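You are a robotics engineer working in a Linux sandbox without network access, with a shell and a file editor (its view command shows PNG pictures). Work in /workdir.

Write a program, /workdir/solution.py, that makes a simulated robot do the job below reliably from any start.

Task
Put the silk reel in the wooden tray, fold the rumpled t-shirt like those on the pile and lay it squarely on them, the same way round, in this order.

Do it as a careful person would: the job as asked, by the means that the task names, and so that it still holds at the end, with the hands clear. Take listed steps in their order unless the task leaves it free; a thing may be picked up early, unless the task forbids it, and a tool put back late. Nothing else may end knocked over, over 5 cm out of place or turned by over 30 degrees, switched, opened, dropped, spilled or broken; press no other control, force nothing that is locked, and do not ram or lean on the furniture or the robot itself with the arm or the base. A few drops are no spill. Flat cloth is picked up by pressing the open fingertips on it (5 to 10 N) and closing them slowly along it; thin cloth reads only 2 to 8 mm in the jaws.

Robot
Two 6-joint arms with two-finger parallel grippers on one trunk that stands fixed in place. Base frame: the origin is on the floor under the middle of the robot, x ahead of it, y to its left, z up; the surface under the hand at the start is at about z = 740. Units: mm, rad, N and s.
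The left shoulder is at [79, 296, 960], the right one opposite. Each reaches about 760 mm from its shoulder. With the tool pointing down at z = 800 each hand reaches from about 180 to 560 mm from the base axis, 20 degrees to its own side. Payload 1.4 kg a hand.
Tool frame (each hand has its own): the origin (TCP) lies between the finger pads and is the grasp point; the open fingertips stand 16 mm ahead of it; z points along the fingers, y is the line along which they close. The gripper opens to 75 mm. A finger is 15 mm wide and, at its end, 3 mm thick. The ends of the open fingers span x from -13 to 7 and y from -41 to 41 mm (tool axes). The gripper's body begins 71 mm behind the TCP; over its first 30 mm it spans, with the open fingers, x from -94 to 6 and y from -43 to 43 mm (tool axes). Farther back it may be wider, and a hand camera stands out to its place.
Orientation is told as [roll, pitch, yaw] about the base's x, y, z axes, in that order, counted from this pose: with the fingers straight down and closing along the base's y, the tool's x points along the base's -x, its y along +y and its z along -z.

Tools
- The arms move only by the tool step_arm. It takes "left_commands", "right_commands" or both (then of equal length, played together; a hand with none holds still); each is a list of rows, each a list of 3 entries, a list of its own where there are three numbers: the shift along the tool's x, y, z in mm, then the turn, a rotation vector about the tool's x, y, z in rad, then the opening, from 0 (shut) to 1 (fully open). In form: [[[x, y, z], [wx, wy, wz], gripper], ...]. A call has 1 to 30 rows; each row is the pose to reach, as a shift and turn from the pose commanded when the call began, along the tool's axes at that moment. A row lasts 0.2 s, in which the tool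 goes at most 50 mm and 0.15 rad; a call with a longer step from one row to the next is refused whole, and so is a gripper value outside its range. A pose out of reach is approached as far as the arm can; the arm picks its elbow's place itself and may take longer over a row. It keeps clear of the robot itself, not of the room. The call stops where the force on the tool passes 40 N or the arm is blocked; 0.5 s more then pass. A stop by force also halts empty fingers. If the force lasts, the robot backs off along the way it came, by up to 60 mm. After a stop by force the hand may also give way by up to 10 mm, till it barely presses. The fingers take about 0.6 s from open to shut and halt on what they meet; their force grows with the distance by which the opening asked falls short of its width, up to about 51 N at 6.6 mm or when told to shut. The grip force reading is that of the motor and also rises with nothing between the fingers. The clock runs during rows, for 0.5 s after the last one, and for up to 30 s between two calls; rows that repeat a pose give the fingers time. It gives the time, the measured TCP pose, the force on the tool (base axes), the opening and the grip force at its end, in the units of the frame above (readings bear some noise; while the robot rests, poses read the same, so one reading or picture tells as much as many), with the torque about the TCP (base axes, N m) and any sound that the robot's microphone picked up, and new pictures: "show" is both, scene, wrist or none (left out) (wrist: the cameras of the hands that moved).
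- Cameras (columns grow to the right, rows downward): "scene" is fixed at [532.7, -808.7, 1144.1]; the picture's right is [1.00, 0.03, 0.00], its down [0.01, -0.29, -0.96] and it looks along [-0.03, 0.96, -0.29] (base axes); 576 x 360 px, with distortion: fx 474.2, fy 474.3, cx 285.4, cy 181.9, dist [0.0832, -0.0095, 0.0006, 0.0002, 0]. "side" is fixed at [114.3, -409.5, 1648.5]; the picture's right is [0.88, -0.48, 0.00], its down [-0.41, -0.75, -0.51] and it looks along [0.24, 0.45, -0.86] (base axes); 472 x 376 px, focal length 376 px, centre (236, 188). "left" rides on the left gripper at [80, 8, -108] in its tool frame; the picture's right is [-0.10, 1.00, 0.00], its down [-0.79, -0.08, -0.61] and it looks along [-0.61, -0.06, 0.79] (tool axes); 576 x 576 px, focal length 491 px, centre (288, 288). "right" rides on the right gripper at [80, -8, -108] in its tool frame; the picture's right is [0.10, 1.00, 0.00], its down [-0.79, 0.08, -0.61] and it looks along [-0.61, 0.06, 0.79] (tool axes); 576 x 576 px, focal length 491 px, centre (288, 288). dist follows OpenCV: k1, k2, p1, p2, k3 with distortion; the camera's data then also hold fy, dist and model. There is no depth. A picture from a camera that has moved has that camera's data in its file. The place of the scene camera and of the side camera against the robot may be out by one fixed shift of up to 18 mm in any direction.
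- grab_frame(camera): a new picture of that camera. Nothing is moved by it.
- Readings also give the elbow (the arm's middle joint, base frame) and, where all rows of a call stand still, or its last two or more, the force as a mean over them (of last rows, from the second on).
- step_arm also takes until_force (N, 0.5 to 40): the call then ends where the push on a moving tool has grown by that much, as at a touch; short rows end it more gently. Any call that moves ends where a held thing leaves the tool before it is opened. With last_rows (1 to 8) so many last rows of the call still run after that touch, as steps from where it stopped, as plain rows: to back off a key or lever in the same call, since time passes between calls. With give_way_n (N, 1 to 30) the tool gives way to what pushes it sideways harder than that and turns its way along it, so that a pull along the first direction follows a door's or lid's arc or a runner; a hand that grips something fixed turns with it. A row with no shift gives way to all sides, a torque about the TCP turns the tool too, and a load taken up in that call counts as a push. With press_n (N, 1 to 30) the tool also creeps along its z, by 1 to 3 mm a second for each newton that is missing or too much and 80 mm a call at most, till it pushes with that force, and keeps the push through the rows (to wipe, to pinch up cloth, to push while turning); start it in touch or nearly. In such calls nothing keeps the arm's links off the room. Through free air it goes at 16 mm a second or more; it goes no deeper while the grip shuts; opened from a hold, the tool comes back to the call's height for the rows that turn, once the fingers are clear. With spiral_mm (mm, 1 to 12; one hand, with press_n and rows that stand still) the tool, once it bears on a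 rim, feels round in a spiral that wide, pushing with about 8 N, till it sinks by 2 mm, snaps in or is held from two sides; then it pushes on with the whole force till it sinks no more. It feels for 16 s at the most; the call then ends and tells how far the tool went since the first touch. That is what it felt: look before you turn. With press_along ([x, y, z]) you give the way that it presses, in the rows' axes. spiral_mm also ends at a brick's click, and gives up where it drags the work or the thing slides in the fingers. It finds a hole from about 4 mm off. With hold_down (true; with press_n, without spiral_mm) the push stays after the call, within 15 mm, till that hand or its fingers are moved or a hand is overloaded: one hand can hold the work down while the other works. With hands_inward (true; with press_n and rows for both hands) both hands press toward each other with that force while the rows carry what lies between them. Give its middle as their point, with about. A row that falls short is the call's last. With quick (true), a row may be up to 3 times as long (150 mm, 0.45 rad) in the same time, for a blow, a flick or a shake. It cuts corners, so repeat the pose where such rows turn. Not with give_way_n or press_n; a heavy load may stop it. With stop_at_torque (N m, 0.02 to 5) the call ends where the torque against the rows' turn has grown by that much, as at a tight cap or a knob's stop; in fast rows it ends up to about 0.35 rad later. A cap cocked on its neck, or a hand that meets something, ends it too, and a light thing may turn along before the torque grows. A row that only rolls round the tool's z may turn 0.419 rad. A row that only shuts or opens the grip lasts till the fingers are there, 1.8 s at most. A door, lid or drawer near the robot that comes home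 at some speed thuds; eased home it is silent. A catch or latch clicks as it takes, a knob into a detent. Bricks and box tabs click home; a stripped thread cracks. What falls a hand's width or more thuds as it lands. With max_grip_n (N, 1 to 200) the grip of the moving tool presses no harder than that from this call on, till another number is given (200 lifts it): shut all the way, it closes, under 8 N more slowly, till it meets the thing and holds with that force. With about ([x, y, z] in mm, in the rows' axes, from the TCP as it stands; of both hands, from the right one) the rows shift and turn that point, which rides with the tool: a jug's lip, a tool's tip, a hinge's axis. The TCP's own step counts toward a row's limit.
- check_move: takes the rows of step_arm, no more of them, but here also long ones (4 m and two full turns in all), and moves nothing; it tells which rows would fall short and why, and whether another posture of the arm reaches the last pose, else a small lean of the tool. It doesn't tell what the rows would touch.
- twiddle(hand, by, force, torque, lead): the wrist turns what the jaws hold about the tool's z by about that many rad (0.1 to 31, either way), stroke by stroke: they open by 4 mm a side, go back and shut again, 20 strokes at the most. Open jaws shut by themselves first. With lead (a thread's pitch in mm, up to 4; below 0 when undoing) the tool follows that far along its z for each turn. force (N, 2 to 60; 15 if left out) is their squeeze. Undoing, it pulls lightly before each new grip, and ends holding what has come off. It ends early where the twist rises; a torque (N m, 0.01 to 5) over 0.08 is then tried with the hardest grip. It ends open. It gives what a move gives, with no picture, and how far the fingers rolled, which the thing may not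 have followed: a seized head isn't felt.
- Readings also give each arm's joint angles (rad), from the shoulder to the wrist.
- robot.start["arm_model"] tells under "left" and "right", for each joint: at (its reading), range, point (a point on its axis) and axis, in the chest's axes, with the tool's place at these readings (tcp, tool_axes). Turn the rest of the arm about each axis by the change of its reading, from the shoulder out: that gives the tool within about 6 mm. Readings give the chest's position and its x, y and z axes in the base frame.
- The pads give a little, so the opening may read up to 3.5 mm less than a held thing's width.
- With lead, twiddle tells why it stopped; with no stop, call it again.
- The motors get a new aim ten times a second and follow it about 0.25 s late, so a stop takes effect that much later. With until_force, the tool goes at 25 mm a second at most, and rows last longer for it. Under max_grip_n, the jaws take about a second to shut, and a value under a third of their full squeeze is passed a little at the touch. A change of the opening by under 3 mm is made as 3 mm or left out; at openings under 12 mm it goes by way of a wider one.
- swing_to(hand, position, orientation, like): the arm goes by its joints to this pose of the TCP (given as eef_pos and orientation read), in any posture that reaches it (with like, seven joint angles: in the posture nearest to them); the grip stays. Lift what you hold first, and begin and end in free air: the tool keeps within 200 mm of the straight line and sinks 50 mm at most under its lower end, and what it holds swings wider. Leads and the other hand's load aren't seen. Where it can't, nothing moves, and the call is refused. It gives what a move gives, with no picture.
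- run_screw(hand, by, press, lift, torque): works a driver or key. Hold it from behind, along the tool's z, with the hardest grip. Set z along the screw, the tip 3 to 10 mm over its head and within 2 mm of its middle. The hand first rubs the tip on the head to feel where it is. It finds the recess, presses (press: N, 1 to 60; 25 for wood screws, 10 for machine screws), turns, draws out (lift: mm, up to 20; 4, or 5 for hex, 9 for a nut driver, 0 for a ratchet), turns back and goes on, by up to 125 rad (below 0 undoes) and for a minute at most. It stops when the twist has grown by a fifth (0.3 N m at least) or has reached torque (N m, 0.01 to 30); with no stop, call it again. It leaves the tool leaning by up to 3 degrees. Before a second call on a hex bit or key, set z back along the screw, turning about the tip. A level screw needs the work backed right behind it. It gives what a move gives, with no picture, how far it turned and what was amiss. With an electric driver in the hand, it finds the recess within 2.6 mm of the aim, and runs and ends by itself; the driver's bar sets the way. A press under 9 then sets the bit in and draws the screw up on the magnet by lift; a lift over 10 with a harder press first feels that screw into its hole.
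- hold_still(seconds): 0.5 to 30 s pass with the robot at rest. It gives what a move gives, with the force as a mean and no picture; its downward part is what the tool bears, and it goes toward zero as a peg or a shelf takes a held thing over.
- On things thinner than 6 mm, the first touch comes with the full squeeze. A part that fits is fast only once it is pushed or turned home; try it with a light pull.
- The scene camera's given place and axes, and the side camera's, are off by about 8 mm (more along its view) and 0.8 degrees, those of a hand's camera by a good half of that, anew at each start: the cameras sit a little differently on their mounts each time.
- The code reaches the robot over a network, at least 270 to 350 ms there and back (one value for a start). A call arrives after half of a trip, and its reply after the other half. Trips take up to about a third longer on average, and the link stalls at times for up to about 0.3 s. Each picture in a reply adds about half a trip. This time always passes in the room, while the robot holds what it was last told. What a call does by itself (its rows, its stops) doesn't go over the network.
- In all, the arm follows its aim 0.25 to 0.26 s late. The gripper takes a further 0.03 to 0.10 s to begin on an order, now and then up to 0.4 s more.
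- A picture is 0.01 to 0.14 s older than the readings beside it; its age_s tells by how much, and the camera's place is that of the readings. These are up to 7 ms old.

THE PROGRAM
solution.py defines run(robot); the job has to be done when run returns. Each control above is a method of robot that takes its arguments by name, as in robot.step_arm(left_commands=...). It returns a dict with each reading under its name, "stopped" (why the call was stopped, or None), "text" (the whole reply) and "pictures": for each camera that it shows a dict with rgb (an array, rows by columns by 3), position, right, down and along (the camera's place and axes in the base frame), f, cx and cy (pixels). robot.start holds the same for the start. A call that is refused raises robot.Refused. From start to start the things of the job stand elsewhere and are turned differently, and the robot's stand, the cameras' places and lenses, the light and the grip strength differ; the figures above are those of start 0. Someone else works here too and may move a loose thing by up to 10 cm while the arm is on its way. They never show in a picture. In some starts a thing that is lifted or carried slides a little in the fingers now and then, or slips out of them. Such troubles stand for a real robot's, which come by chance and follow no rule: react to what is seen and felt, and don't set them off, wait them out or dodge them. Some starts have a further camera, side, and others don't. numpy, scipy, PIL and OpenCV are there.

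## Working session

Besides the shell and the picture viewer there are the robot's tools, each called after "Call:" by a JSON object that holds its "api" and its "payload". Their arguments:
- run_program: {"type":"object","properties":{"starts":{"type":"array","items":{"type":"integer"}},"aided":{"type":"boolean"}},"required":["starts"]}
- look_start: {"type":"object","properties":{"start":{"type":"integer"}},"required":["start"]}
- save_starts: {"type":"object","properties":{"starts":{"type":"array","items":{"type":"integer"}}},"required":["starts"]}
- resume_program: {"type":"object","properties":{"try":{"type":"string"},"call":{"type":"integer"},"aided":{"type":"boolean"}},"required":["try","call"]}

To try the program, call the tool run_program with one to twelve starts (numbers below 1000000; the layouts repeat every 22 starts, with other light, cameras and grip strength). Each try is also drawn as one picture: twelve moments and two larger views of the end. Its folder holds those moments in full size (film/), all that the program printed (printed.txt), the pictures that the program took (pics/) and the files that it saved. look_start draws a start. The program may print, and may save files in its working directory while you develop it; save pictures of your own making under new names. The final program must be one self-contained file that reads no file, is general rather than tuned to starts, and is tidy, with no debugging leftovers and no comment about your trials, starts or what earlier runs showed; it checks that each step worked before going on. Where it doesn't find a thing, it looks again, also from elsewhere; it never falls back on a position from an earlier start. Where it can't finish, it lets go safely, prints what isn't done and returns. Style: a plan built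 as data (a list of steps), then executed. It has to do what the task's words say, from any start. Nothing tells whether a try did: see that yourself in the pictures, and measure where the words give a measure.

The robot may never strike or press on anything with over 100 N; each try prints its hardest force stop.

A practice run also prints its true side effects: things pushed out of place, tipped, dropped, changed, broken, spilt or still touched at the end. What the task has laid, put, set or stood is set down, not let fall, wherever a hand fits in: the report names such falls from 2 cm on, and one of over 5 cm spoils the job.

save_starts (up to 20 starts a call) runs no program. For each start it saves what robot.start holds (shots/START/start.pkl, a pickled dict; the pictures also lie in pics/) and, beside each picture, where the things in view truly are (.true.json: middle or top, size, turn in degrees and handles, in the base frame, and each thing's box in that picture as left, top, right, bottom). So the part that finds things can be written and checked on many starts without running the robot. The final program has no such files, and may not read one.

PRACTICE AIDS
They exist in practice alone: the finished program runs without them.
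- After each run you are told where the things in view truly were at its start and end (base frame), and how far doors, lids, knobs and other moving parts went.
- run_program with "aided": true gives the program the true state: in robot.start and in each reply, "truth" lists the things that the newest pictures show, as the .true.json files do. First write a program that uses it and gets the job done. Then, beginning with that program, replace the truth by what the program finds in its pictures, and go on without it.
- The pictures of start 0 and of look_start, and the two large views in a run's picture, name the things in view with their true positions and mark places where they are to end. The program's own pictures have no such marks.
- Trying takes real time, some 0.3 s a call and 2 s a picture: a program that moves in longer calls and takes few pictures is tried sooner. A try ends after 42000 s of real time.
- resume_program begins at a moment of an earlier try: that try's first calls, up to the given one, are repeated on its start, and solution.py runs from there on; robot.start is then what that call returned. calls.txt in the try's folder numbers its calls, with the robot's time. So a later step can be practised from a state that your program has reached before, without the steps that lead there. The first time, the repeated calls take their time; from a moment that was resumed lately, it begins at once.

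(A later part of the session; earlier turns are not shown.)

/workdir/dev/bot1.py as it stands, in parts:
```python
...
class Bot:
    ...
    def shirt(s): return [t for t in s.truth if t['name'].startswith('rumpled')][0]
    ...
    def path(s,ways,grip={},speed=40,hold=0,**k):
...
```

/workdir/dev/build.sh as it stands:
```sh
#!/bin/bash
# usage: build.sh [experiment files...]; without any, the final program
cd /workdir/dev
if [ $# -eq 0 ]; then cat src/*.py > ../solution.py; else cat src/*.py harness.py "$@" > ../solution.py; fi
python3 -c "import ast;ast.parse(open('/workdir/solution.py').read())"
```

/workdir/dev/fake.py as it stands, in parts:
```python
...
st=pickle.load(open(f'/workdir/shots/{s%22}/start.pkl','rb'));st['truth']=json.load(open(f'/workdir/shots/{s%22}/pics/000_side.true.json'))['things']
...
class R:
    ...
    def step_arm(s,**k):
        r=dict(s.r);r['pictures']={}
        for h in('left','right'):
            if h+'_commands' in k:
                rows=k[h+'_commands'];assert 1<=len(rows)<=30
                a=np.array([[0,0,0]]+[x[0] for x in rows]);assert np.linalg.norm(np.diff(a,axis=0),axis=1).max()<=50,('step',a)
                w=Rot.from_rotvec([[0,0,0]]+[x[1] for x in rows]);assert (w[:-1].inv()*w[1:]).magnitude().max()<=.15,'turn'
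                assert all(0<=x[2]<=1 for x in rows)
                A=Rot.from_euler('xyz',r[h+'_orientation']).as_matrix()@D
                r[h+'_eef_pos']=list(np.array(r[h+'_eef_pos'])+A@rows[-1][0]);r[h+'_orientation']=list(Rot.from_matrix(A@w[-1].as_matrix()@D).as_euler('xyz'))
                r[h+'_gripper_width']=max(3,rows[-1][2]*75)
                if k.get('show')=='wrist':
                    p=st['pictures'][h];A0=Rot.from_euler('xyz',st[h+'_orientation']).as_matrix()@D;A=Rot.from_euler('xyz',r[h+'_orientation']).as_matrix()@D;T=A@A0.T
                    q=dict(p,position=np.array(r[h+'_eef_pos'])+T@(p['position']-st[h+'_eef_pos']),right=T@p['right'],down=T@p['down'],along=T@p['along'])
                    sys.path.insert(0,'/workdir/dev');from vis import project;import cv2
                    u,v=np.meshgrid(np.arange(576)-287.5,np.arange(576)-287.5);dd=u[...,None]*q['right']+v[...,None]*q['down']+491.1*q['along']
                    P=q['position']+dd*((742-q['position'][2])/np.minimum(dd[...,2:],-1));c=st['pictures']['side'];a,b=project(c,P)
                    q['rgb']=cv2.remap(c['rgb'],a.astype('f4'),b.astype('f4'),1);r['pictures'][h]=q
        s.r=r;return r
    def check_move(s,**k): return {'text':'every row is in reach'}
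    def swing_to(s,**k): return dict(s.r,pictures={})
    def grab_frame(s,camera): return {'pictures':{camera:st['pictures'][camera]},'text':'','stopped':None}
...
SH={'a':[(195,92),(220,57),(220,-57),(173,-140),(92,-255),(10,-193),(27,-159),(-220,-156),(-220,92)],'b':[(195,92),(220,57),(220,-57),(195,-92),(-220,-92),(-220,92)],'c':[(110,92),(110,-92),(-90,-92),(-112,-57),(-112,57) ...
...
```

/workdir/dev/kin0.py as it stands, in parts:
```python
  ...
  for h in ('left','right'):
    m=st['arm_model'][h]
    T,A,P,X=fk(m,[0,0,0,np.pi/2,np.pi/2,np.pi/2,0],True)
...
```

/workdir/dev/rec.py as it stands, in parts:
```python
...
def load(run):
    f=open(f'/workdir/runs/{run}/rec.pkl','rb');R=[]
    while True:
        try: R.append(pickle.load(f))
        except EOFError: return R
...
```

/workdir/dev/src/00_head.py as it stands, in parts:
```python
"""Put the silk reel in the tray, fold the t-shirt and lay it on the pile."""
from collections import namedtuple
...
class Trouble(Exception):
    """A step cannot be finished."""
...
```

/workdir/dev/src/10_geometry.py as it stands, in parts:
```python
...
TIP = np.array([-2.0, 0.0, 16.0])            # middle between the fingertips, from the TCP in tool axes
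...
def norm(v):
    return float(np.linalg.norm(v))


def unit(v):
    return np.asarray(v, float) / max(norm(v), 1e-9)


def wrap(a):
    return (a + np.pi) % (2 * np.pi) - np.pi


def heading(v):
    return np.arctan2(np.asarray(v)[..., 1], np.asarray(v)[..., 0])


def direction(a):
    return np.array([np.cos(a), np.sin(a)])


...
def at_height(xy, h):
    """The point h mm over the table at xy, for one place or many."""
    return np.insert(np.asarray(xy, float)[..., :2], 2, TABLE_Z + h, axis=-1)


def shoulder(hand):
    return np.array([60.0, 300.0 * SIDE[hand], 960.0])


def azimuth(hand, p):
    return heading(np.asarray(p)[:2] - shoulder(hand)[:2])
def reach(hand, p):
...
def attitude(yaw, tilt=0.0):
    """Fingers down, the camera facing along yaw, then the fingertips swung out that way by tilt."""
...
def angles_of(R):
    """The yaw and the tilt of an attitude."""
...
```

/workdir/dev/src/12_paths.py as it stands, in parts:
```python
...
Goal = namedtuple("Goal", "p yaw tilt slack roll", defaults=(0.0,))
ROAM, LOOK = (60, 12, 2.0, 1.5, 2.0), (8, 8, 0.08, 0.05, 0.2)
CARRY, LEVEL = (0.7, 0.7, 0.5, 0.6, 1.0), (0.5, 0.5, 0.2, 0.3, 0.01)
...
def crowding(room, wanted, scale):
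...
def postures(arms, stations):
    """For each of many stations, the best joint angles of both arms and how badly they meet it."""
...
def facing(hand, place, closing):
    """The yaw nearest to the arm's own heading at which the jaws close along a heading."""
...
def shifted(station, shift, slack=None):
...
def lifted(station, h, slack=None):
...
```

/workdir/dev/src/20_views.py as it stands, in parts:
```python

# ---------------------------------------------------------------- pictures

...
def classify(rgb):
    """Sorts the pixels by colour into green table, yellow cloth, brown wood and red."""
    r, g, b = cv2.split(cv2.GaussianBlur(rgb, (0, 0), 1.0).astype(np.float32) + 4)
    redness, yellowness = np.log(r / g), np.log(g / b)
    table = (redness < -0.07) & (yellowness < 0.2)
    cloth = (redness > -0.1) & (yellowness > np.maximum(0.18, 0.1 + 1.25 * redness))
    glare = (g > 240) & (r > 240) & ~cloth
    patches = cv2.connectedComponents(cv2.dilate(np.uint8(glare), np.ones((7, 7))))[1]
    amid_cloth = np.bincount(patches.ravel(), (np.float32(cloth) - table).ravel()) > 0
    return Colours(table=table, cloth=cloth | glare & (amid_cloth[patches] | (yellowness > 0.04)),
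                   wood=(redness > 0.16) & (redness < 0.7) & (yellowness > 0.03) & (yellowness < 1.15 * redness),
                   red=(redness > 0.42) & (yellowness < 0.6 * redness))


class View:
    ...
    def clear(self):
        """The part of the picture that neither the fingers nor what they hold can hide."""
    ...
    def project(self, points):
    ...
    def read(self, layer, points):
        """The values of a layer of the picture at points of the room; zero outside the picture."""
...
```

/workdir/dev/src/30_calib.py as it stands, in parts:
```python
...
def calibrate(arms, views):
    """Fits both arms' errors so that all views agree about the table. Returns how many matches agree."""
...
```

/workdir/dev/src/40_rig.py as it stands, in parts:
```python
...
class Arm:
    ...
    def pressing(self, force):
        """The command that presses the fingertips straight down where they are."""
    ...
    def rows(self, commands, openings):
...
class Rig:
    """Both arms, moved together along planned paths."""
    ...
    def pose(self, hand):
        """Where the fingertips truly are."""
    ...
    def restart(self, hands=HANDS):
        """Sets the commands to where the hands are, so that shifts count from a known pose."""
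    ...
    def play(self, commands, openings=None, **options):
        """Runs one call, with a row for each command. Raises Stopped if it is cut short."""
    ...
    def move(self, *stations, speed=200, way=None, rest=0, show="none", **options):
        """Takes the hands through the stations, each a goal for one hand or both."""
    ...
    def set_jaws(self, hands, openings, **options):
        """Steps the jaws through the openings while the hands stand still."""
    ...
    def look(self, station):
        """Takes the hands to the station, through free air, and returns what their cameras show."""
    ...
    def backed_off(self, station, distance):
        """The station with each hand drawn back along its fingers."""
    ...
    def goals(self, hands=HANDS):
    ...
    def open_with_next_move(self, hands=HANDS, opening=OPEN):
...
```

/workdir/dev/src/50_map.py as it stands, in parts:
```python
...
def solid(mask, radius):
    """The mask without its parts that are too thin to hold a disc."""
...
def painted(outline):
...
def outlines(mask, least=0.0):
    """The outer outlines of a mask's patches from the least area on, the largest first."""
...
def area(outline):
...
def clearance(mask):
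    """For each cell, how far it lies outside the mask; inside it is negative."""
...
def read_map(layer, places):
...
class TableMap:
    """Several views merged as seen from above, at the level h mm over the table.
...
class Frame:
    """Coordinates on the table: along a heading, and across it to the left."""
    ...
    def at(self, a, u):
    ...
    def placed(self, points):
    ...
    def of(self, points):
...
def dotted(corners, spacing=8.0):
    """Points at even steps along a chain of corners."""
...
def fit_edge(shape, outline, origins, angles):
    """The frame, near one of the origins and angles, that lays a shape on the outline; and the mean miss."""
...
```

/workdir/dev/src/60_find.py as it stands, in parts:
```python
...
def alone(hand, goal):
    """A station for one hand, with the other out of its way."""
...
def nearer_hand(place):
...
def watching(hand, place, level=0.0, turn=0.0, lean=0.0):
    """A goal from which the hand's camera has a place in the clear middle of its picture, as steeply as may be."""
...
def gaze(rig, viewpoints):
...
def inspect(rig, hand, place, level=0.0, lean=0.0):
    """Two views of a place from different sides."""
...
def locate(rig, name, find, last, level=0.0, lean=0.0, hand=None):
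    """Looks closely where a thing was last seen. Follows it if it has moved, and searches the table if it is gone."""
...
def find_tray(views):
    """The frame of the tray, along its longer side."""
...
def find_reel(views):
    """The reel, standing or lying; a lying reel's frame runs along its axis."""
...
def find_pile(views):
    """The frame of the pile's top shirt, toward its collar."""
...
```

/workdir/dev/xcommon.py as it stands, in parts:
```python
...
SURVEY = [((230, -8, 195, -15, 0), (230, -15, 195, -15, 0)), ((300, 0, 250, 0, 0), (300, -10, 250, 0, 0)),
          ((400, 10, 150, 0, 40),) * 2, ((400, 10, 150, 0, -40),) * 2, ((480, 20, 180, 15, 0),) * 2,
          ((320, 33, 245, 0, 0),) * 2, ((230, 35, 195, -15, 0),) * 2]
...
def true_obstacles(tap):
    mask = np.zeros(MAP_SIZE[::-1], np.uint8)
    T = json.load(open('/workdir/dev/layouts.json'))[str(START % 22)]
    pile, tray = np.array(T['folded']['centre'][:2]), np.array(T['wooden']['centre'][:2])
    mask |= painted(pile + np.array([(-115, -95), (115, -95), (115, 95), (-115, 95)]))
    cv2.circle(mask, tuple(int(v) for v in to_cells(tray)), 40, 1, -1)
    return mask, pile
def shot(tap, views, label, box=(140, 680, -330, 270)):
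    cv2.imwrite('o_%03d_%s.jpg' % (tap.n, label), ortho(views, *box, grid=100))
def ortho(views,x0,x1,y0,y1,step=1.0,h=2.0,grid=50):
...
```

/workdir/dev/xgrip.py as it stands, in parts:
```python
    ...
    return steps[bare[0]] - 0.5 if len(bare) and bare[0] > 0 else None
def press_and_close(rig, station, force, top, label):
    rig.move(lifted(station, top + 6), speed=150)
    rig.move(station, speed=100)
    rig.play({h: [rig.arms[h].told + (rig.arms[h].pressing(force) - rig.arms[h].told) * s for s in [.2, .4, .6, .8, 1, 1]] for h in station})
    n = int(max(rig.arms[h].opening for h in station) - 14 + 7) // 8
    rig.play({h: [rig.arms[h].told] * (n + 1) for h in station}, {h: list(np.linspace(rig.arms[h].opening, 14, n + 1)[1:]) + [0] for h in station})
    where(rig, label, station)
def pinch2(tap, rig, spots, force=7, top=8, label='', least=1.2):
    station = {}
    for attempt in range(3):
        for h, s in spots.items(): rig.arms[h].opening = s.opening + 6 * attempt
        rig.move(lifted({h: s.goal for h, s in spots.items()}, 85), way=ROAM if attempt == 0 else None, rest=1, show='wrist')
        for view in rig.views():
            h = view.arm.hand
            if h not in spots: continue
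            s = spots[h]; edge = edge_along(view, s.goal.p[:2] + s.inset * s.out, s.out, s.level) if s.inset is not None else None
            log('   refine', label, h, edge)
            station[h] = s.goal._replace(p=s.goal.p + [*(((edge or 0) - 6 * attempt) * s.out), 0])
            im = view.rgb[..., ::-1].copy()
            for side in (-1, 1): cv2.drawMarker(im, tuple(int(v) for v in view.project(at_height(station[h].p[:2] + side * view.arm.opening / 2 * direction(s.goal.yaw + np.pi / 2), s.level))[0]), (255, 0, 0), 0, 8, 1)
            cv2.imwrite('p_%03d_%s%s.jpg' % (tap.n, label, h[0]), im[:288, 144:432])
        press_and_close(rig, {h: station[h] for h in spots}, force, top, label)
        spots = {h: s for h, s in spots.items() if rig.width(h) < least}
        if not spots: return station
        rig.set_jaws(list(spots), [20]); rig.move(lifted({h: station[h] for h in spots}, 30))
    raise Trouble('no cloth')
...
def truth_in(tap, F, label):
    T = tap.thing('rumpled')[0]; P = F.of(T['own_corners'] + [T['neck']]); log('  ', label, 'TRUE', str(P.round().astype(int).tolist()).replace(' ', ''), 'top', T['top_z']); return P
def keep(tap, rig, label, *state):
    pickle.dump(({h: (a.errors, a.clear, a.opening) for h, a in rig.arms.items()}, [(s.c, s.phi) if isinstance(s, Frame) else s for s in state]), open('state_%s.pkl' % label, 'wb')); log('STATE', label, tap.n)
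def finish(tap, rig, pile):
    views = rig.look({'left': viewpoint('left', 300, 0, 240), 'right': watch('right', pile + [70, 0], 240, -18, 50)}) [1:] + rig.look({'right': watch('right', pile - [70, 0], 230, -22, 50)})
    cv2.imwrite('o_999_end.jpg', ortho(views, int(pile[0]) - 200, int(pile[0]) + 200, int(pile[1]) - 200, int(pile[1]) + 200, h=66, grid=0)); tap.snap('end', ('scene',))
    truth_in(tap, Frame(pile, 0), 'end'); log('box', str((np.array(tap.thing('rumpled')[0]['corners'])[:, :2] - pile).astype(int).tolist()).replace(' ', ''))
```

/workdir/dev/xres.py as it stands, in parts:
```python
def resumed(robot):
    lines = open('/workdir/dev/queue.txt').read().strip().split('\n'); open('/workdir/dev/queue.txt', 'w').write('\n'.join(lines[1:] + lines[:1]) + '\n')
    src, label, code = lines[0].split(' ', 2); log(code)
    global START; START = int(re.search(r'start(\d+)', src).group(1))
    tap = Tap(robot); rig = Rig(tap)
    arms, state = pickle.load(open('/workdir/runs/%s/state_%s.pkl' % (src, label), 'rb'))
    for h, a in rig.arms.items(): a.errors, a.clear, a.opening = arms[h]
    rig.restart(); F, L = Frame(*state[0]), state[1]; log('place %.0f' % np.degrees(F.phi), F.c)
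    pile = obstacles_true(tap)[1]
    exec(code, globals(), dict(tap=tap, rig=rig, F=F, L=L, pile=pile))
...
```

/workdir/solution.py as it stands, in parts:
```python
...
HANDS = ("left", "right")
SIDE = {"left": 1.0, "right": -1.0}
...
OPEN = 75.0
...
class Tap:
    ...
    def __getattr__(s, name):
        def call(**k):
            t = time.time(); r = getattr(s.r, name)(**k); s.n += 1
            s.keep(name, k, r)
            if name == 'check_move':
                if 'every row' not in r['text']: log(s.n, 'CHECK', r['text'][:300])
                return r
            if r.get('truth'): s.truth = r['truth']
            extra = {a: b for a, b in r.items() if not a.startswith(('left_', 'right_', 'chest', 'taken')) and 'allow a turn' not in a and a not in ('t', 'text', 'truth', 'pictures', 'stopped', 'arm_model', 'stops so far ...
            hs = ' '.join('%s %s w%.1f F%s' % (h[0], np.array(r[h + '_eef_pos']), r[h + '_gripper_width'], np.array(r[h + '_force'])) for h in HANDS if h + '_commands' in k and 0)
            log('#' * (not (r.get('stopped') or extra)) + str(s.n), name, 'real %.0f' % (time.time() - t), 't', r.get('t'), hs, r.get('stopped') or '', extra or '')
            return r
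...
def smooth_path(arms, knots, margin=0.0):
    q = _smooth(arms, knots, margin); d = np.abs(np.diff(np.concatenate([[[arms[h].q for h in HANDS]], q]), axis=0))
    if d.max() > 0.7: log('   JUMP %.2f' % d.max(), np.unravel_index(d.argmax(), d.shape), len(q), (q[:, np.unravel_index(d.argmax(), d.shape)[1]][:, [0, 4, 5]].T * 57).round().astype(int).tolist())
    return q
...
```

```bash
cd /workdir/dev; python3 - <<'E'
def sub(f,a,b):
    s=open(f).read(); assert a in s,(f,a); open(f,'w').write(s.replace(a,b,1))
sub('src/20_views.py','red=(redness > 0.42) & (yellowness < 0.6 * redness))','red=(redness > 0.42) & (yellowness < 0.6 * redness) & (r < 0.66 * cv2.dilate(r, np.ones((101, 101)))))')
sub('src/20_views.py','brown wood and red.','brown wood and dark red thread.')
E
cat > src/70_reel.py <<'E'


# ---------------------------------------------------------------- the reel

EASY_REACH, GRASP_HEIGHT, CARRY_HEIGHT = 650.0, 24.0, 100.0
FIRM = (0.5, 0.5, 0.1, 0.03, 0.02)


def see_reel(job):
    job.reel = locate(job.rig, "silk reel", find_reel, job.reel, REEL_LENGTH / 2, lean=0.35)


def reel_is_in_tray(job):
    see_reel(job)
    if norm(job.reel.frame.origin - job.tray.frame.origin) > 170:
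        return False
    job.tray = locate(job.rig, "tray", find_tray, job.tray, TRAY_HEIGHT)
    return bool(np.all(abs(job.tray.frame.of(job.reel.frame.origin)) < TRAY_SIZE / 2 - 12))


def halfway_place(job):
    """A bare place that both hands reach."""
    places = np.mgrid[280:721:10, -250:251:10].reshape(2, -1).T.astype(float)
    farthest = np.max([np.linalg.norm(places - shoulder(hand)[:2], axis=1) for hand in HANDS], axis=0)
    room = read_map(clearance(job.room.taken() | ~solid(job.room.seen, 10)), places)
    return places[np.argmin(crowding(room, 65, 10) + crowding(-farthest, -520, 70))]


def reel_hold(hand, place, floor, yaw, tilt):
    """The goal at which the pads lie beside a reel that rests at the place."""
    return Goal(at_height(place, floor + GRASP_HEIGHT) + TIP[2] * attitude(yaw, tilt)[:, 2], yaw, tilt, FIRM)


def best_hold(rig, hand, reel, target):
    """The yaws at the reel and at the target, and the one tilt for both, that suit the arm best."""
    start = reel.frame.origin
    yaw = facing(hand, start, reel.frame.angle + np.pi / 2) if reel.lying else azimuth(hand, start)
    choices = [(yaw, azimuth(hand, target) + turn, tilt) for turn in (0, -0.6, 0.6, -1.2, 1.2)
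               for tilt in (0.15, 0.3, 0.45, 0.6, 0.75)]
    costs = [postures(rig.arms, [alone(hand, reel_hold(hand, place, 0, choice[end], choice[2])) for choice in choices])[1]
             for end, place in enumerate((start, target))]
    return choices[np.argmin(sum(costs) + [abs(choice[1] - azimuth(hand, target)) for choice in choices])]


def carry_reel(job):
    """Takes the reel to the tray or, where no hand reaches both, to a place from which the other hand can."""
    rig, start, tray = job.rig, job.reel.frame.origin, job.tray.frame.origin
    hand = min(HANDS, key=lambda hand: max(reach(hand, start), reach(hand, tray)))
    direct = reach(hand, tray) < EASY_REACH and reach(hand, start) < EASY_REACH + 70
    direct = direct or nearer_hand(start) == nearer_hand(tray)
    hand, target = (hand, tray) if direct else (nearer_hand(start), halfway_place(job))
    yaw, end_yaw, tilt = best_hold(rig, hand, job.reel, target)
    lower = (REEL_LENGTH / 2 - REEL_RADIUS) * job.reel.lying

    above = rig.backed_off(alone(hand, reel_hold(hand, start, -lower, yaw, tilt)), 120)[hand]
    seen = find_reel([rig.look(alone(hand, above))[hand]])
    if not seen or norm(seen.frame.origin - start) > 15:
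        raise Trouble("the reel is no longer where it was")
    hold = {hand: reel_hold(hand, (start + seen.frame.origin) / 2, -lower, yaw, tilt)}
    rig.move(rig.backed_off(hold, 60), hold, speed=100, rest=1)
    rig.set_jaws([hand], [50.0, 42.0, 0.0])
    rig.move(lifted(hold, CARRY_HEIGHT), speed=120)
    if rig.width(hand) < REEL_RADIUS:
        raise Trouble("the hand missed the reel")

    if direct:
        job.tray = locate(rig, "tray", find_tray, job.tray, TRAY_HEIGHT, hand=hand)
        target = job.tray.frame.origin
    hold = {hand: reel_hold(hand, target, TRAY_FLOOR * direct - lower - 1, end_yaw, tilt)}
    view = rig.look(lifted(hold, CARRY_HEIGHT))[hand]
    if direct and np.mean(view.read(view.colours.table, at_height(job.tray.frame.placed(box(TRAY_SIZE - 25)), 10))) > 0.15:
        job.tray = locate(rig, "tray", find_tray, job.tray, TRAY_HEIGHT, hand=hand)
        hold = {hand: reel_hold(hand, job.tray.frame.origin, TRAY_FLOOR - lower - 1, end_yaw, tilt)}
        rig.move(lifted(hold, CARRY_HEIGHT), way=ROAM)
    job.reel = job.reel._replace(frame=Frame(hold[hand].p, end_yaw))
    rig.move(lifted(hold, 15), speed=120)
    rig.move(hold, speed=40, rest=1)
    rig.set_jaws([hand], [42.0, 50.0])
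    rig.move(rig.backed_off(hold, 60), lifted(rig.backed_off(hold, 60), 50), speed=120)
    rig.open_with_next_move()
E
cat >> src/50_map.py <<'E'


def box(size):
    """Points round a rectangle about the origin."""
    return dotted(np.array([(1, 1), (-1, 1), (-1, -1), (1, -1), (1, 1)]) * size / 2)
E
cat > src/80_cloth.py <<'E'


# ---------------------------------------------------------------- handling cloth
# A spot is a goal for a pinch, measured from a place on the cloth's edge where "out" points away from the cloth.

Spot = namedtuple("Spot", "goal edge out opening")


def spot(hand, edge, out, inset, opening, closing=None):
    """A pinch inset from the edge, whose jaws close across the edge unless another heading is given."""
    place = edge - inset * out
    yaw = facing(hand, place, heading(out) if closing is None else closing)
    return Spot(Goal(at_height(place, 0), yaw, 0.1, LEVEL), edge, out, opening)


def edge_shift(view, spot, level):
    """How much farther out than expected the view shows the spot's edge."""
    steps = np.arange(-30, 31.0)
    band = Frame(spot.edge, heading(spot.out)).placed(np.stack(np.meshgrid(steps, np.arange(-4, 5.0)), axis=-1))
    cloth, table = (view.read(layer, at_height(band, level)).mean(axis=0) for layer in (view.colours.cloth, view.colours.table))
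    agreement = np.cumsum(cloth - table)
    best = agreement.argmax()
    if agreement[best] < 4 or agreement[best] - agreement[-1] < 2:
        raise Trouble("the edge of the shirt is not where it was")
    return steps[best] + 0.5


def press_and_close(rig, station, force, level):
    rig.move(lifted(station, 2 * level + 6), speed=150)
    rig.move(station, speed=100)
    arms = {hand: rig.arms[hand] for hand in station}
    rig.play({hand: [arm.told + share * (arm.pressing(force) - arm.told) for share in (0.2, 0.4, 0.6, 0.8, 1, 1)]
              for hand, arm in arms.items()})
    steps = int(max(arm.opening for arm in arms.values()) - 7) // 8
    rig.play({hand: [arm.told] * (steps + 1) for hand, arm in arms.items()},
             {hand: [*np.linspace(arm.opening, 14, steps + 1)[1:], 0.0] for hand, arm in arms.items()})


def pinch(rig, spots, force, level, least=1.5):
    """Pinches up cloth that lies about level mm high; a hand that misses tries again with a wider bite.

    Returns the spots as they were taken."""
    taken, waiting = {}, list(spots)
    for wider in (0, 6, 12):
        for hand in waiting:
            rig.open_with_next_move([hand], spots[hand].opening + wider)
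        views = rig.look(rig.backed_off(lifted({hand: spots[hand].goal for hand in waiting}, level), 85))
        for hand in waiting:
            goal, _, out, opening = spots[hand]
            shift = (edge_shift(views[hand], spots[hand], level) - wider / 2) * out
            taken[hand] = spots[hand]._replace(goal=goal._replace(p=goal.p + [*shift, 0]), opening=opening + wider)
        station = {hand: taken[hand].goal for hand in waiting}
        try:
            press_and_close(rig, station, force, level)
            rig.move(lifted(station, 10), speed=60)
        except Stopped:
            rig.move(lifted(station, 10), speed=60)
        waiting = [hand for hand in station if not least <= rig.width(hand) < 20]
        if not waiting:
            return taken
        rig.set_jaws(waiting, [24.0])
        rig.move(lifted(rig.goals(waiting), 30))
    raise Trouble("the fingers get no hold of the shirt")


def check_hold(rig):
    if min(map(rig.width, HANDS)) < 0.6:
        raise Trouble("the shirt slipped out of a hand")


def let_go(rig, opening, sweep=(0.0, 0.0)):
    """Opens both hands a little, strokes the pinched ridge flat along the sweep, and draws them up."""
    rig.set_jaws(HANDS, [opening])
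    swept = shifted(rig.goals(), [*sweep, 2], CARRY)
    rig.move(swept, lifted(swept, 25), lifted(swept, 80), speed=120)
    rig.open_with_next_move()


def see_shirt(job, frame, targets, level):
    """Looks at pairs of places of a frame, then at whatever part of the shirt was not in view; notes its outline."""
    rig, views = job.rig, []
    for pair in targets:
        views += rig.look({hand: watching(hand, frame.at(*place), level) for hand, place in zip(HANDS, pair)}).values()
    beside_pile = clearance(painted(job.pile.frame.placed(FOLDED))) > 22
    for _ in range(3):
        seen = TableMap(views, level)
        found = outlines(solid(seen.cloth & beside_pile, 4), 15000)
        if not found:
            views += gaze(rig, SURVEY)
            continue
        job.shirt = found[0]
        cut = job.shirt[read_map(clearance(solid(~seen.seen, 6)), job.shirt) < 5]
        if len(cut) < 12:
            return
        place = cut[len(cut) // 2]
        views.append(rig.look(alone(nearer_hand(place), watching(nearer_hand(place), place, level)))[nearer_hand(place)])
    if not found:
        raise Trouble("the shirt is not to be seen")


def span_at(points, a, axis=0):
    """The least and the greatest of the other coordinate where an outline crosses a line."""
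    other = points[abs(points[:, axis] - a) < 6, 1 - axis]
    if not len(other):
        raise Trouble("the shirt has lost its shape")
    return other.min(), other.max()
E
cat > src/82_fold.py <<'E'


# ---------------------------------------------------------------- folding the shirt
# The shirt is hung by its right fold line and laid face down, which folds that side in. Then the other side is
# folded in, and the shoulders over to the hem. The strip's frame points to the collar; in it the left hand works
# at the lesser coordinates.

SLEEVE = np.array([(108, 165), (81, 115), (0, 0), (-82, 62), (-68, 90)], float)   # about its tip, toward the collar
CORNER = np.array([(110, 0), (0, 0), (0, 110)], float)                            # side seam and hem
FOOTPRINT = dotted(np.array([(200, 105), (-222, 105), (-222, -160), (-40, -160), (92, -245), (222, -57), (222, 57)]), 40)
WIDTH = 188.0
A = dict(tab=28, opening=32)
B = dict(down=25, inset=8, opening=26, hem_inset=10, hem_opening=26, loop=(8, 18), gap=16, sweep=28, end=16, turn=0.5,
         arc=((0.15, 0.3), (0.4, 0.5), (0.62, 0.46), (0.82, 0.22), (1, 0)))
C = dict(inset=16, opening=26, side=20, gap=16, sweep=35, end=20, short=40, drag=(-80, 40, 165),
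         arc=((0.2, 160), (0.42, 140), (0.62, 95), (0.82, 52)))
D = dict(inset=18, opening=44, force=9, length=165, roll=0.0, gap=40)


def find_side(outline, collar):
    """The frames of the sleeve and of the hem's corner that lie flat on the right of a shirt seen with its collar ahead."""
    sleeve, miss = fit_edge(SLEEVE, outline, outline[::3], collar + np.radians(np.arange(-40, 41, 5)))
    near = outline[np.linalg.norm(outline - sleeve.at(-290, 100), axis=1) < 130]
    if miss > 6 or not len(near):
        raise Trouble("the shirt shows no flat sleeve")
    corner, miss = fit_edge(CORNER, outline, near, sleeve.angle + np.radians(np.arange(-40, 36, 5)))
    if miss > 6:
        raise Trouble("the shirt shows no flat corner")
    return sleeve, corner


def place_for_strip(job):
    """Where to lay the shirt, so that it keeps clear of the other things and every fold is in reach."""
    others = job.room.taken() & (clearance(painted(job.first_outline)) > 12)
    others = others & (clearance(painted(job.first_reel + box(np.array([60, 60])))) > 12)
    others = others | painted(job.tray.frame.placed(box(TRAY_SIZE))) > 0
    frames = [Frame(middle, np.radians(angle)) for angle in range(-175, -70, 10)
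              for middle in np.mgrid[440:561:20, -110:111:20].reshape(2, -1).T]
    costs = crowding(read_map(clearance(others), np.array([f.placed(FOOTPRINT) for f in frames])).min(axis=1), 30, 8)
    costs += [crowding(f.at(186, -255)[0], 225, 12) + crowding(f.angle, np.radians(-120), 0.2) for f in frames]
    hopeful = np.argsort(costs)[:200]
    frames, costs = [frames[i] for i in hopeful], costs[hopeful]

    def goal(hand, frame, a, u, h, closing=None):
        place = frame.at(a, u)
        if closing is None:
            return Goal(at_height(place, h), azimuth(hand, place), 0.1, (2, 2, 9, 0.8, 2))
        return Goal(at_height(place, h), facing(hand, place, frame.angle + closing), 0.1, (1, 1, 0.15, 0.3, 0.02))

    hardest = (((-186, -255, 345), (186, -255, 345)), ((-186, 88, 8), (186, 88, 8)),
               ((-200, -142, 0, np.pi / 2), (88, -230, 0, np.pi / 2)), ((190, -80, 0, 0), (190, 80, 0, 0)),
               ((265, -80, 160), (265, 80, 160)), ((-45, -80, 0, np.pi / 2), (-45, 80, 0, np.pi / 2)))
    for pair in hardest:
        costs += postures(job.rig.arms, [{hand: goal(hand, f, *pair[i]) for i, hand in enumerate(HANDS)} for f in frames])[1]
    return frames[np.argmin(costs)]


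def see_rumpled_shirt(job):
    frame = Frame(job.shirt.mean(axis=0), 0.0)
    see_shirt(job, frame, (((90, 110), (100, -140)), ((-110, 90), (-110, -130))), 3)


def turn_face_down(job):
    rig = job.rig
    sleeve, corner = find_side(job.shirt, 0.0)
    strip = job.strip = place_for_strip(job)
    tab = float(np.clip(220 - corner.at(0, 54)[0], A["tab"], 50))
    spots = {"left": spot("left", corner.at(0, 54), -corner.along, tab, A["opening"], corner.angle + np.pi / 2),
             "right": spot("right", sleeve.at(100, 151), sleeve.along, 18, A["opening"], sleeve.angle + np.pi / 2)}
    station = {hand: taken.goal for hand, taken in pinch(rig, spots, 7, 3).items()}
    span = 407 - tab

    def line(frame, u, h, slack=0):
        return {hand: Goal(at_height(frame.at(a, u), h), frame.angle, 0.0, CARRY)
                for hand, a in zip(HANDS, (186 - span + slack, 186))}

    start, angle = (station["left"].p + station["right"].p)[:2] / 2, heading(station["right"].p - station["left"].p)
    swing = [line(Frame(start + (strip.at(0, -262) - start) * s ** 2 + np.sin(np.pi * s) * np.array([50, -40]),
                        angle + (strip.angle - angle) * s), 0, h, 10)
             for s, h in ((0.03, 270), (0.15, 375), (0.3, 375), (0.45, 375), (0.6, 375), (0.8, 375), (1, 375))]
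    rig.move(lifted(station, 110, CARRY), *swing, speed=160, rest=3)
    check_hold(rig)
    rig.move(*(line(strip, u, h) for u, h in ((-260, 350), (-192, 290), (-70, 190), (30, 90), (75, 28), (88, 8))), speed=120)
    let_go(rig, 20.0)


def lies_face_down(job):
    see_shirt(job, job.strip, (((-160, -90), (170, 40)), ((130, -150), (-120, 50))), 4)
    points = job.strip.of(job.shirt)
    slope, edge = np.polyfit(*np.transpose([(a, span_at(points, a)[1]) for a in range(-170, 171, 20)]), 1)
    job.strip = Frame(job.strip.at(0, edge - WIDTH / 2), job.strip.angle + np.arctan(slope))
    return 95000 < area(job.shirt) < 130000 and np.ptp(points[:, 0]) > 400


def fold_other_side(job):
    rig, strip = job.rig, job.strip
    sleeve, corner = find_side(job.shirt, strip.angle)
    cuff = unit(SLEEVE[3])
    out = unit(B["turn"] * np.array([-cuff[1], cuff[0]]) @ sleeve.axes - (1 - B["turn"]) * strip.across)
    spots = {"left": spot("left", corner.at(18, 0), -corner.across, B["hem_inset"], B["hem_opening"]),
             "right": spot("right", sleeve.placed(B["down"] * cuff), out, B["inset"], B["opening"])}
    taken = pinch(rig, spots, 7, 3)
    stations = [{} for _ in B["arc"]]
    for hand, loop in zip(HANDS, B["loop"]):
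        goal = taken[hand].goal
        flap = -WIDTH / 2 - strip.of(goal.p)[1] - taken[hand].opening / 2
        for station, (share, rise) in zip(stations, B["arc"]):
            place = goal.p[:2] + share * (2 * flap - loop) * strip.across
            station[hand] = goal._replace(p=at_height(place, B["end"] + rise * flap), slack=CARRY)
    rig.move(*stations, speed=110)
    check_hold(rig)
    let_go(rig, B["gap"], B["sweep"] * strip.across)


def fit_strip(job, ends, length):
    """Sets the strip's frame between its long sides, with the origin on its straight end."""
    shape = np.array([(-ends * length, 90), (0, 90), (0, -90), (-ends * length, -90)], float)
    end = ends * np.max(ends * job.strip.of(job.shirt)[:, 0])
    origins = job.strip.placed(np.mgrid[-30:31:5, -30:31:5].reshape(2, -1).T + [end, 0])
    return fit_edge(shape, job.shirt, origins, job.strip.angle + np.radians(np.arange(-20, 21, 4)))


def is_a_strip(job):
    see_shirt(job, job.strip, (((-160, -40), (170, 40)), ((150, -60), (-120, 50))), 8)
    job.hem, miss = fit_strip(job, -1, 360)
    return miss < 12 and np.ptp(job.hem.of(job.shirt)[:, 1]) < WIDTH + 45


def fold_in_half(job):
    rig, hem = job.rig, job.hem
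    points, spots = hem.of(job.shirt), {}
    for hand, side in zip(HANDS, span_at(points, points[:, 0].max() - 60)):
        u = side + SIDE[hand] * C["side"]
        spots[hand] = spot(hand, hem.at(span_at(points, u, 1)[1], u), hem.along, C["inset"], C["opening"])
    taken = pinch(rig, spots, 8, 6)
    start = np.mean([hem.of(t.goal.p)[0] for t in taken.values()])
    length = start - np.mean([t.opening / 2 for t in taken.values()])

    def hold(a, h, tilt=0.0):
        return {hand: t.goal._replace(p=at_height(t.goal.p[:2] + (a - start) * hem.along, h), tilt=tilt, slack=CARRY)
                for hand, t in taken.items()}

    target, less, high = C["drag"]
    far = hem.of(job.strip.at(target, 0))[0] + length - less
    rig.move(hold(start, 40), hold(start + 0.3 * (far - start), 0.8 * high), hold(far, high), speed=100, rest=1)
    end = far - length + C.get("lag", 58) + C["short"]
    rig.move(*(hold(far + (end - far) * share, h, 0.4 * share) for share, h in (*C["arc"], (1, C["end"]))), speed=100)
    check_hold(rig)
    let_go(rig, C["gap"], -C["sweep"] * hem.along)
    job.strip = Frame(hem.at(end + 65, 0), hem.angle)


def is_folded(job):
    see_shirt(job, job.strip, (((-70, -60), (70, 90)), ((70, -90), (-70, 60))), 14)
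    job.fold, miss = fit_strip(job, 1, 170)
    length, width = np.ptp(job.fold.of(job.shirt), axis=0)
    return miss < 12 and length < 270 and width < WIDTH + 45


def lay_on_pile(job):
    rig, fold, length = job.rig, job.fold, D["length"]
    job.pile = locate(rig, "pile", find_pile, job.pile, PILE_HEIGHT)
    sides = span_at(fold.of(job.shirt), -length)
    spots = {hand: spot(hand, fold.at(-length, u), -SIDE[hand] * fold.across, D["inset"], D["opening"])
             for hand, u in zip(HANDS, sides)}
    for hand, s in spots.items():
        roll = np.sin(-SIDE[hand] * D["roll"]) * np.sign(np.cos(s.goal.yaw - fold.angle - np.pi))
        spots[hand] = s._replace(goal=s.goal._replace(p=s.goal.p + [0, 0, abs(roll) * s.opening / 2 * D.get("up", 0.5)], roll=roll))
    taken = pinch(rig, spots, D["force"], 12, 3.0)
    middle = np.mean([t.goal.p[:2] for t in taken.values()], axis=0)
    half = norm(taken["left"].goal.p[:2] - middle) - D.get("slack", 8)
    pile = job.pile.frame
    start, target = Frame(middle, fold.angle), Frame(pile.at(-110, 0), wrap(pile.angle) - np.pi)

    def hold(frame, a, h, tilt=0.6):
        return {hand: Goal(at_height(frame.at(a, -SIDE[hand] * half), h), t.goal.yaw - fold.angle + frame.angle, tilt, CARRY)
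                for hand, t in taken.items()}

    high = length + 75
    rig.move(hold(start, 10, 60), hold(start, 60, 170), hold(start, 100, high), speed=120, rest=1)
    check_hold(rig)
    between = Frame((start.at(100, 0) + target.at(-60, 0)) / 2, target.angle)
    rig.move(hold(between, 0, high), hold(target, -15, high), speed=150, rest=3)
    arc = ((15, length + 5, 0.6), (0.35 * length, 0.88 * length, 0.6), (0.72 * length, 0.58 * length, 0.5),
           (0.95 * length, 0.28 * length, 0.4), (length, 18, 0.3))
    rig.move(*(hold(target, -a, PILE_HEIGHT + h, tilt) for a, h, tilt in arc), speed=100)
    let_go(rig, D["gap"])


def lies_on_pile(job):
    return True
E
cat > src/90_plan.py <<'E'


# ---------------------------------------------------------------- the plan


class Job:
    """The robot, and what was last seen of each thing."""

    def __init__(self, robot):
        self.rig = Rig(robot)
        self.room = self.reel = self.tray = self.pile = self.shirt = None


def survey(job):
    rig = job.rig
    views = rig.views()
    rig.restart()
    views += gaze(rig, SURVEY)
    job.matches = calibrate(rig.arms, views)
    job.room = TableMap(views)
    job.reel, job.tray, job.pile = find_reel(views), find_tray(views), find_pile(views)
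    job.shirt = job.first_outline = outlines(solid(job.room.cloth, 4), 15000)[0]
    job.first_reel = job.reel.frame.origin
E
cat > harness.py <<'E'

# ---- development harness
import os, re, time, pickle, sys, json, traceback
np.set_printoptions(precision=1, suppress=True, linewidth=200)
RUN = os.path.basename(os.getcwd())
_m = re.search(r'start(\d+)', RUN)
START = int(_m.group(1)) if _m else 0
_log = open('log.txt', 'a')
TAP = None
def log(*a):
    print(*a, file=_log, flush=True)
def short(x): return str(np.round(x).astype(int).tolist()).replace(' ', '')
class Tap:
    def __init__(s, robot):
        global TAP; TAP = s
        s.r = robot; s.start = robot.start; s.Refused = robot.Refused; s.n = 0; s.truth = robot.start.get('truth'); s.f = open('rec.pkl', 'wb')
        s.keep('start', {}, robot.start)
    def keep(s, name, k, r):
        c = dict(r); c.pop('text', None)
        c['pictures'] = {n: {**p, 'rgb': cv2.imencode('.png', p['rgb'], [cv2.IMWRITE_PNG_COMPRESSION, 1])[1]} for n, p in (r.get('pictures') or {}).items()}
        pickle.dump((name, k, c), s.f); s.f.flush()
    def __getattr__(s, name):
        def call(**k):
            t = time.time(); r = getattr(s.r, name)(**k); s.n += 1
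            s.keep(name, k, r)
            if name == 'check_move':
                if 'every row' not in r['text']: log(s.n, 'CHECK', r['text'][:200])
                return r
            if r.get('truth'): s.truth = r['truth']
            extra = {a: b for a, b in r.items() if not a.startswith(('left_', 'right_', 'chest', 'taken')) and 'allow a turn' not in a and a not in ('t', 'text', 'truth', 'pictures', 'stopped', 'arm_model', 'stops so far')}
            log('#' * (not (r.get('stopped') or extra)) + str(s.n), name, 'real %.0f' % (time.time() - t), 't', r.get('t'), 'w', r.get('left_gripper_width'), r.get('right_gripper_width'), r.get('stopped') or '', extra or '')
            return r
        return call
    def thing(s, name):
        return [t for t in s.truth or [] if t['name'].startswith(name) and 'centre' in t]
    def snap(s, label, cams=('scene',)):
        for c in cams:
            if c not in s.start['pictures']: c = 'scene'
            cv2.imwrite('s_%03d_%s.jpg' % (s.n, label), s.grab_frame(camera=c)['pictures'][c]['rgb'][..., ::-1])
def upright(views, F, a0, a1, u0, u1, h, k=1.0):
    A_, U = np.meshgrid(np.arange(a1, a0, -1 / k), np.arange(u1, u0, -1 / k), indexing='ij'); P = at_height(F.placed(np.dstack([A_, U])), h)
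    acc, W = 0, 1e-20
    for v in views:
        px = v.project(P).astype('f4'); d = np.linalg.norm(P - v.camera.p, axis=2)
        w = cv2.remap(cv2.distanceTransform(v.clear(), cv2.DIST_L2, 3).clip(0, 25) / 25, px, None, 1) * ((v.camera.p[2] - P[..., 2]) / d) ** 8 * (300 / d) ** 2
        w = w ** 4; acc = acc + cv2.remap(v.rgb, px, None, 1) * w[..., None]; W = W + w
    return np.ascontiguousarray((acc / W[..., None]).astype('u1')[..., ::-1])
def truth_in(F):
    T = TAP.thing('rumpled')
    return '' if not T else 'TRUE %s top %d' % (short(F.of(T[0]['own_corners'] + [T[0]['neck']])), T[0]['top_z'] - 740)
def wrapped(name, after=None, before=None):
    f = globals()[name]
    def g(*a, **k):
        if before: before(*a, **k)
        r = f(*a, **k)
        if after: after(r, *a, **k)
        return r
    g.__name__ = name; globals()[name] = g
LAST = {}
_TM = TableMap.__init__
def _tm(s, views, h=2.0): LAST['views'] = list(views); _TM(s, views, h)
TableMap.__init__ = _tm
STAGE = ['']
def _seen(r, job, frame, targets, level):
    size = (-260, 260, -280, 150) if level < 6 else (-260, 260, -140, 140) if level < 10 else (-160, 160, -140, 140)
    if level == 3: size = (-260, 260, -280, 280)
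    cv2.imwrite('o_%03d_%s.jpg' % (TAP.n, {3: 's', 4: 'a', 8: 'b', 14: 'c'}.get(level, 'x')), upright(LAST['views'], frame, *size, level + 4))
    L = frame.of(job.shirt); lo, hi = L[:, 0].min(), L[:, 0].max()
    log('  seen', len(LAST['views']), 'area %.0f a %.0f..%.0f' % (area(job.shirt) / 1000, lo, hi), *[short(span_at(L, a)) for a in np.linspace(lo + 25, hi - 50, 4)], truth_in(frame))
wrapped('see_shirt', _seen)
def _edge(r, view, s, level):
    LAST.setdefault('edges', []).append('%s%+.0f' % (view.arm.hand[0], r))
def _edge0(view, s, level):
    im = view.rgb[..., ::-1].copy()
    for side in (-1, 1): cv2.drawMarker(im, tuple(int(v) for v in view.project(at_height(s.goal.p[:2] + side * view.arm.opening / 2 * direction(s.goal.yaw + np.pi / 2), level))), (255, 0, 0), 0, 8, 1)
    cv2.imwrite('p_%03d_%s%s.jpg' % (TAP.n, STAGE[0], view.arm.hand[0]), im[:288, 144:432])
wrapped('edge_shift', _edge, _edge0)
def where(rig, hands=HANDS):
    return ' '.join('%s off%s ang%s w%.1f' % (h[0], short(rig.pose(h).p - rig.arms[h].goal.p), short(np.degrees([*angles_of(rig.pose(h).R), np.arcsin(rig.pose(h).R[2, 1])])), rig.width(h)) for h in sorted(hands))
wrapped('press_and_close', lambda r, rig, station, *a: log('  pinch', *LAST.pop('edges', []), where(rig, station)))
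SNAPS = set()
def _hold(rig):
    log('  hold', where(rig))
    if STAGE[0] in SNAPS: TAP.snap(STAGE[0] + 'hold')
wrapped('check_hold', None, _hold)
def _go(rig, *a):
    if STAGE[0] in 'AD': log('  down', where(rig))
wrapped('let_go', None, _go)
wrapped('place_for_strip', lambda r, job: log('  place %.0f' % np.degrees(r.angle), short(r.origin)))
wrapped('locate', lambda r, rig, name, *a, **k: log('  ', name, short(r.frame.origin), '%.0f' % np.degrees(wrap(r.frame.angle)), 'lying' * r.lying, 'true', *[short(t['centre']) for t in TAP.thing({'silk reel': 'silk', 'tray': 'wooden', 'pile': 'folded'}[name])[:1]]))
wrapped('best_hold', lambda r, rig, hand, reel, target: log('  carry', hand, 'to', short(target), short(np.degrees(r))))
wrapped('fit_strip', lambda r, job, *a: log('  fit %.0f' % np.degrees(r[0].angle - job.strip.angle), short(job.strip.of(r[0].origin)), 'miss %.1f' % r[1]))
_smooth = smooth_path
def smooth_path(arms, knots, margin=0.0):
    q = _smooth(arms, knots, margin); d = np.abs(np.diff(np.concatenate([[[arms[h].q for h in HANDS]], q]), axis=0))
    if d.max() > 0.9: log('   JUMP %.2f' % d.max(), [int(i) for i in np.unravel_index(d.argmax(), d.shape)], len(q))
    return q
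def pack(x): return ('F', x.origin, x.angle) if isinstance(x, Frame) else ('S', pack(x.frame), x.sure, x.lying) if isinstance(x, Sight) else ('M', vars(x)) if isinstance(x, TableMap) else x
def unpack(x):
    if not isinstance(x, tuple): return x
    if x[0] == 'M': m = TableMap.__new__(TableMap); vars(m).update(x[1]); return m
    return Frame(*x[1:]) if x[0] == 'F' else Sight(unpack(x[1]), *x[2:])
def keep(job, label):
    pickle.dump(({h: (a.errors, a.clear) for h, a in job.rig.arms.items()}, {k: pack(v) for k, v in vars(job).items() if k != 'rig'}), open('state_%s.pkl' % label, 'wb')); log('#STATE', label, TAP.n)
    pickle.dump({h: (a.errors, a.clear) for h, a in job.rig.arms.items()}, open('cal.pkl', 'wb'))
def restore(job, src, label):
    arms, state = pickle.load(open('/workdir/runs/%s/state_%s.pkl' % (src, label), 'rb'))
    for h, a in job.rig.arms.items(): a.errors, a.clear = arms[h]
    vars(job).update({k: unpack(v) for k, v in state.items()}); job.rig.restart()
def final_look(job):
    F = job.pile.frame; views = inspect(job.rig, 'right', F.at(10, 0), 70)
    views.append(job.rig.look(alone('right', watching('right', F.origin, 60, 0, 0.55)))['right'])
    im = upright(views[:2], F, -160, 160, -140, 140, 70)
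    cv2.polylines(im, [np.int32([140, 160] - FOLDED[:, ::-1])], True, (255, 0, 0), 1)
    cv2.imwrite('o_999_end.jpg', im); cv2.imwrite('w_999_end.jpg', views[2].rgb[..., ::-1]); TAP.snap('end')
    P = TAP.thing('folded'); T = TAP.thing('rumpled')
    if P and T:
        G = Frame(json.load(open('/workdir/dev/layouts.json'))[str(START % 22)]['folded']['centre'], 0)
        log('  end', truth_in(G), 'box', short(G.of(T[0]['corners'])), 'pile', short(G.of(P[0]['centre'])))
E
cat > x1.py <<'E'
def reel_part(job):
    see_reel(job)
    for _ in range(4):
        try: carry_reel(job)
        except Trouble as t: log('  TROUBLE', t); job.rig.set_jaws(HANDS, [OPEN]); job.rig.move(lifted(job.rig.goals(), 40))
        if reel_is_in_tray(job): return True
STEPS = {'S': (survey, None), 'R': (reel_part, see_rumpled_shirt), 'A': (turn_face_down, lies_face_down), 'B': (fold_other_side, is_a_strip), 'C': (fold_in_half, is_folded), 'D': (lay_on_pile, final_look)}
def steps(job, letters):
    for k in letters:
        STAGE[0] = k; act, check = STEPS[k]; log(k, 't', job.rig.reply['t']); act(job)
        if check and check(job) == False: log('  CHECK FAILED')
        keep(job, k)
def run(robot):
    try:
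        job = Job(Tap(robot))
        if robot.start['t'] > 1:
            lines = open('/workdir/dev/queue.txt').read().strip().split('\n'); open('/workdir/dev/queue.txt', 'w').write('\n'.join(lines[1:] + lines[:1]) + '\n')
            src, label, letters, code = (lines[0] + ' ').split(' ', 3); log(src, label, code); restore(job, src, label)
        else: letters, code = PLANS.get(START, PLANS[None]); log(code)
        exec(code, globals()); steps(job, letters)
    except Exception: log(traceback.format_exc()[-600:])
PLANS = {None: ('SRABCD', 'SNAPS={"D"}')}
E
./build.sh x1.py; python3 - <<'E'
s=open('/workdir/dev/fake.py').read()
s=s[:s.index("SH={")]+'''SH={4:[(195,92),(220,57),(220,-57),(173,-140),(92,-255),(10,-193),(27,-159),(-220,-156),(-220,92)],8:[(195,92),(220,57),(220,-57),(195,-92),(-220,-92),(-220,92)],14:[(110,92),(110,-92),(-90,-92),(-112,-57),(-112,57),(-90,92)]}
_see=g['see_shirt']
def see(job,frame,targets,level):
    _see(job,frame,targets,level)
    if level in SH: job.shirt=g['outlines'](g['painted'](frame.placed(np.array(SH[level]))))[0]
g['see_shirt']=see;g['edge_shift']=lambda *a:0.0
T={t['name'].split()[0]:t for t in st['truth'] if 'centre' in t}
import json;T=json.load(open('/workdir/dev/layouts.json'))[str(s%22)];where={'reel':np.array(T['silk']['centre'][:2])}
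def fake(f,place):
    real=g[f]
    def h(views): real(views);return g['Sight'](g['Frame'](place(),0.),True)
    g[f]=h
fake('find_reel',lambda:where['reel']);fake('find_tray',lambda:T['wooden']['centre']);fake('find_pile',lambda:T['folded']['centre'])
_carry=g['carry_reel']
def carry(job):
    R.thick=30;_carry(job);R.thick=4;where['reel']=job.reel.frame.origin
g['carry_reel']=carry;R.thick=4
g['run'](R())
'''
s=s.replace("max(3,rows[-1][2]*75)","max(R.thick,rows[-1][2]*75)")
open('/workdir/dev/fake.py','w').write(s)
E
time python3 fake.py 0; grep -v '^#' /tmp/dry_start0/log.txt | cut -c1-200
```

```text
SNAPS={"D"}
S t 0.0
R t 0.0
   silk reel [666,-145] 0  true [666,-145,761]
  carry right to [570,-20] [14,29,43]
   silk reel [580,-15] 0  true [666,-145,761]
  carry left to [285,405] [-31,59,34]
   tray [285,405] 0  true [285,405,750]
   silk reel [290,413] 0  true [666,-145,761]
   tray [285,405] 0  true [285,405,750]
  seen 4 area 99 a -197..191 [-71,33] [-111,159] [-235,213] [-109,105] TRUE [[-69,161],[-196,-60],[46,-230],[60,208],[178,1]] top 54
A t 0.0
  place -125 [540,50]
  pinch l off[7,-3,-19] ang[-38,-15,1] w4.0 r off[-25,-16,-38] ang[-17,13,-5] w4.0
  hold l off[2,2,-2] ang[-100,-11,21] w4.0 r off[-1,4,-2] ang[-43,-13,21] w4.0
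  down l off[1,1,-5] ang[-118,0,34] w4.0 r off[3,-2,-4] ang[-89,2,1] w4.0
  seen 6 area 98 a -155..224 [-269,-160] [-335,-19] [-351,1] [-315,-4] TRUE [[-43,-323],[211,-300],[212,-4],[-155,-244],[-53,-29]] top 54
B t 0.0
  pinch l off[-19,3,-30] ang[55,3,4] w4.0 r off[-8,-17,-31] ang[36,3,-2] w4.0
  hold l off[2,-1,-4] ang[55,10,-6] w4.0 r off[3,-2,-4] ang[34,12,-2] w4.0
   JUMP 1.93 [0, 0, 5] 17
  seen 6 area 95 a -154..221 [-268,-142] [-333,-20] [-351,-3] [-315,-7] TRUE [[-43,-321],[211,-299],[212,-3],[-155,-243],[-53,-27]] top 54
  fit 0 [-221,-1] miss 1.9
C t 0.0
  pinch l off[-31,35,-38] ang[-35,18,2] w4.0 r off[-9,-10,-33] ang[-35,-7,-3] w4.0
  hold l off[3,2,-3] ang[-25,35,-17] w4.0 r off[0,2,-4] ang[-23,21,28] w4.0
  seen 6 area 93 a -190..175 [-269,-136] [-334,-22] [-350,-6] [-316,-12] TRUE [[-86,-321],[168,-299],[169,-3],[-198,-242],[-96,-27]] top 54
  fit -1 [111,0] miss 1.8
D t 0.0
   pile [338,-267] 0  true [338,-267,771]
  pinch l off[-15,17,-38] ang[56,-7,5] w4.0 r off[-52,-33,-72] ang[51,24,4] w4.0
  hold l off[-1,-1,8] ang[47,59,-18] w4.0 r off[-2,-2,4] ang[53,36,2] w4.0
  down l off[2,-1,-4] ang[3,27,-14] w4.0 r off[3,0,-2] ang[-1,22,5] w4.0
  end TRUE [[-38,537],[-165,316],[77,146],[91,584],[209,377]] top 54 box [[80,589],[-165,316],[66,141],[227,418]] pile [0,0]
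real	0m12.722s
user	0m15.579s
sys	0m0.216s
```

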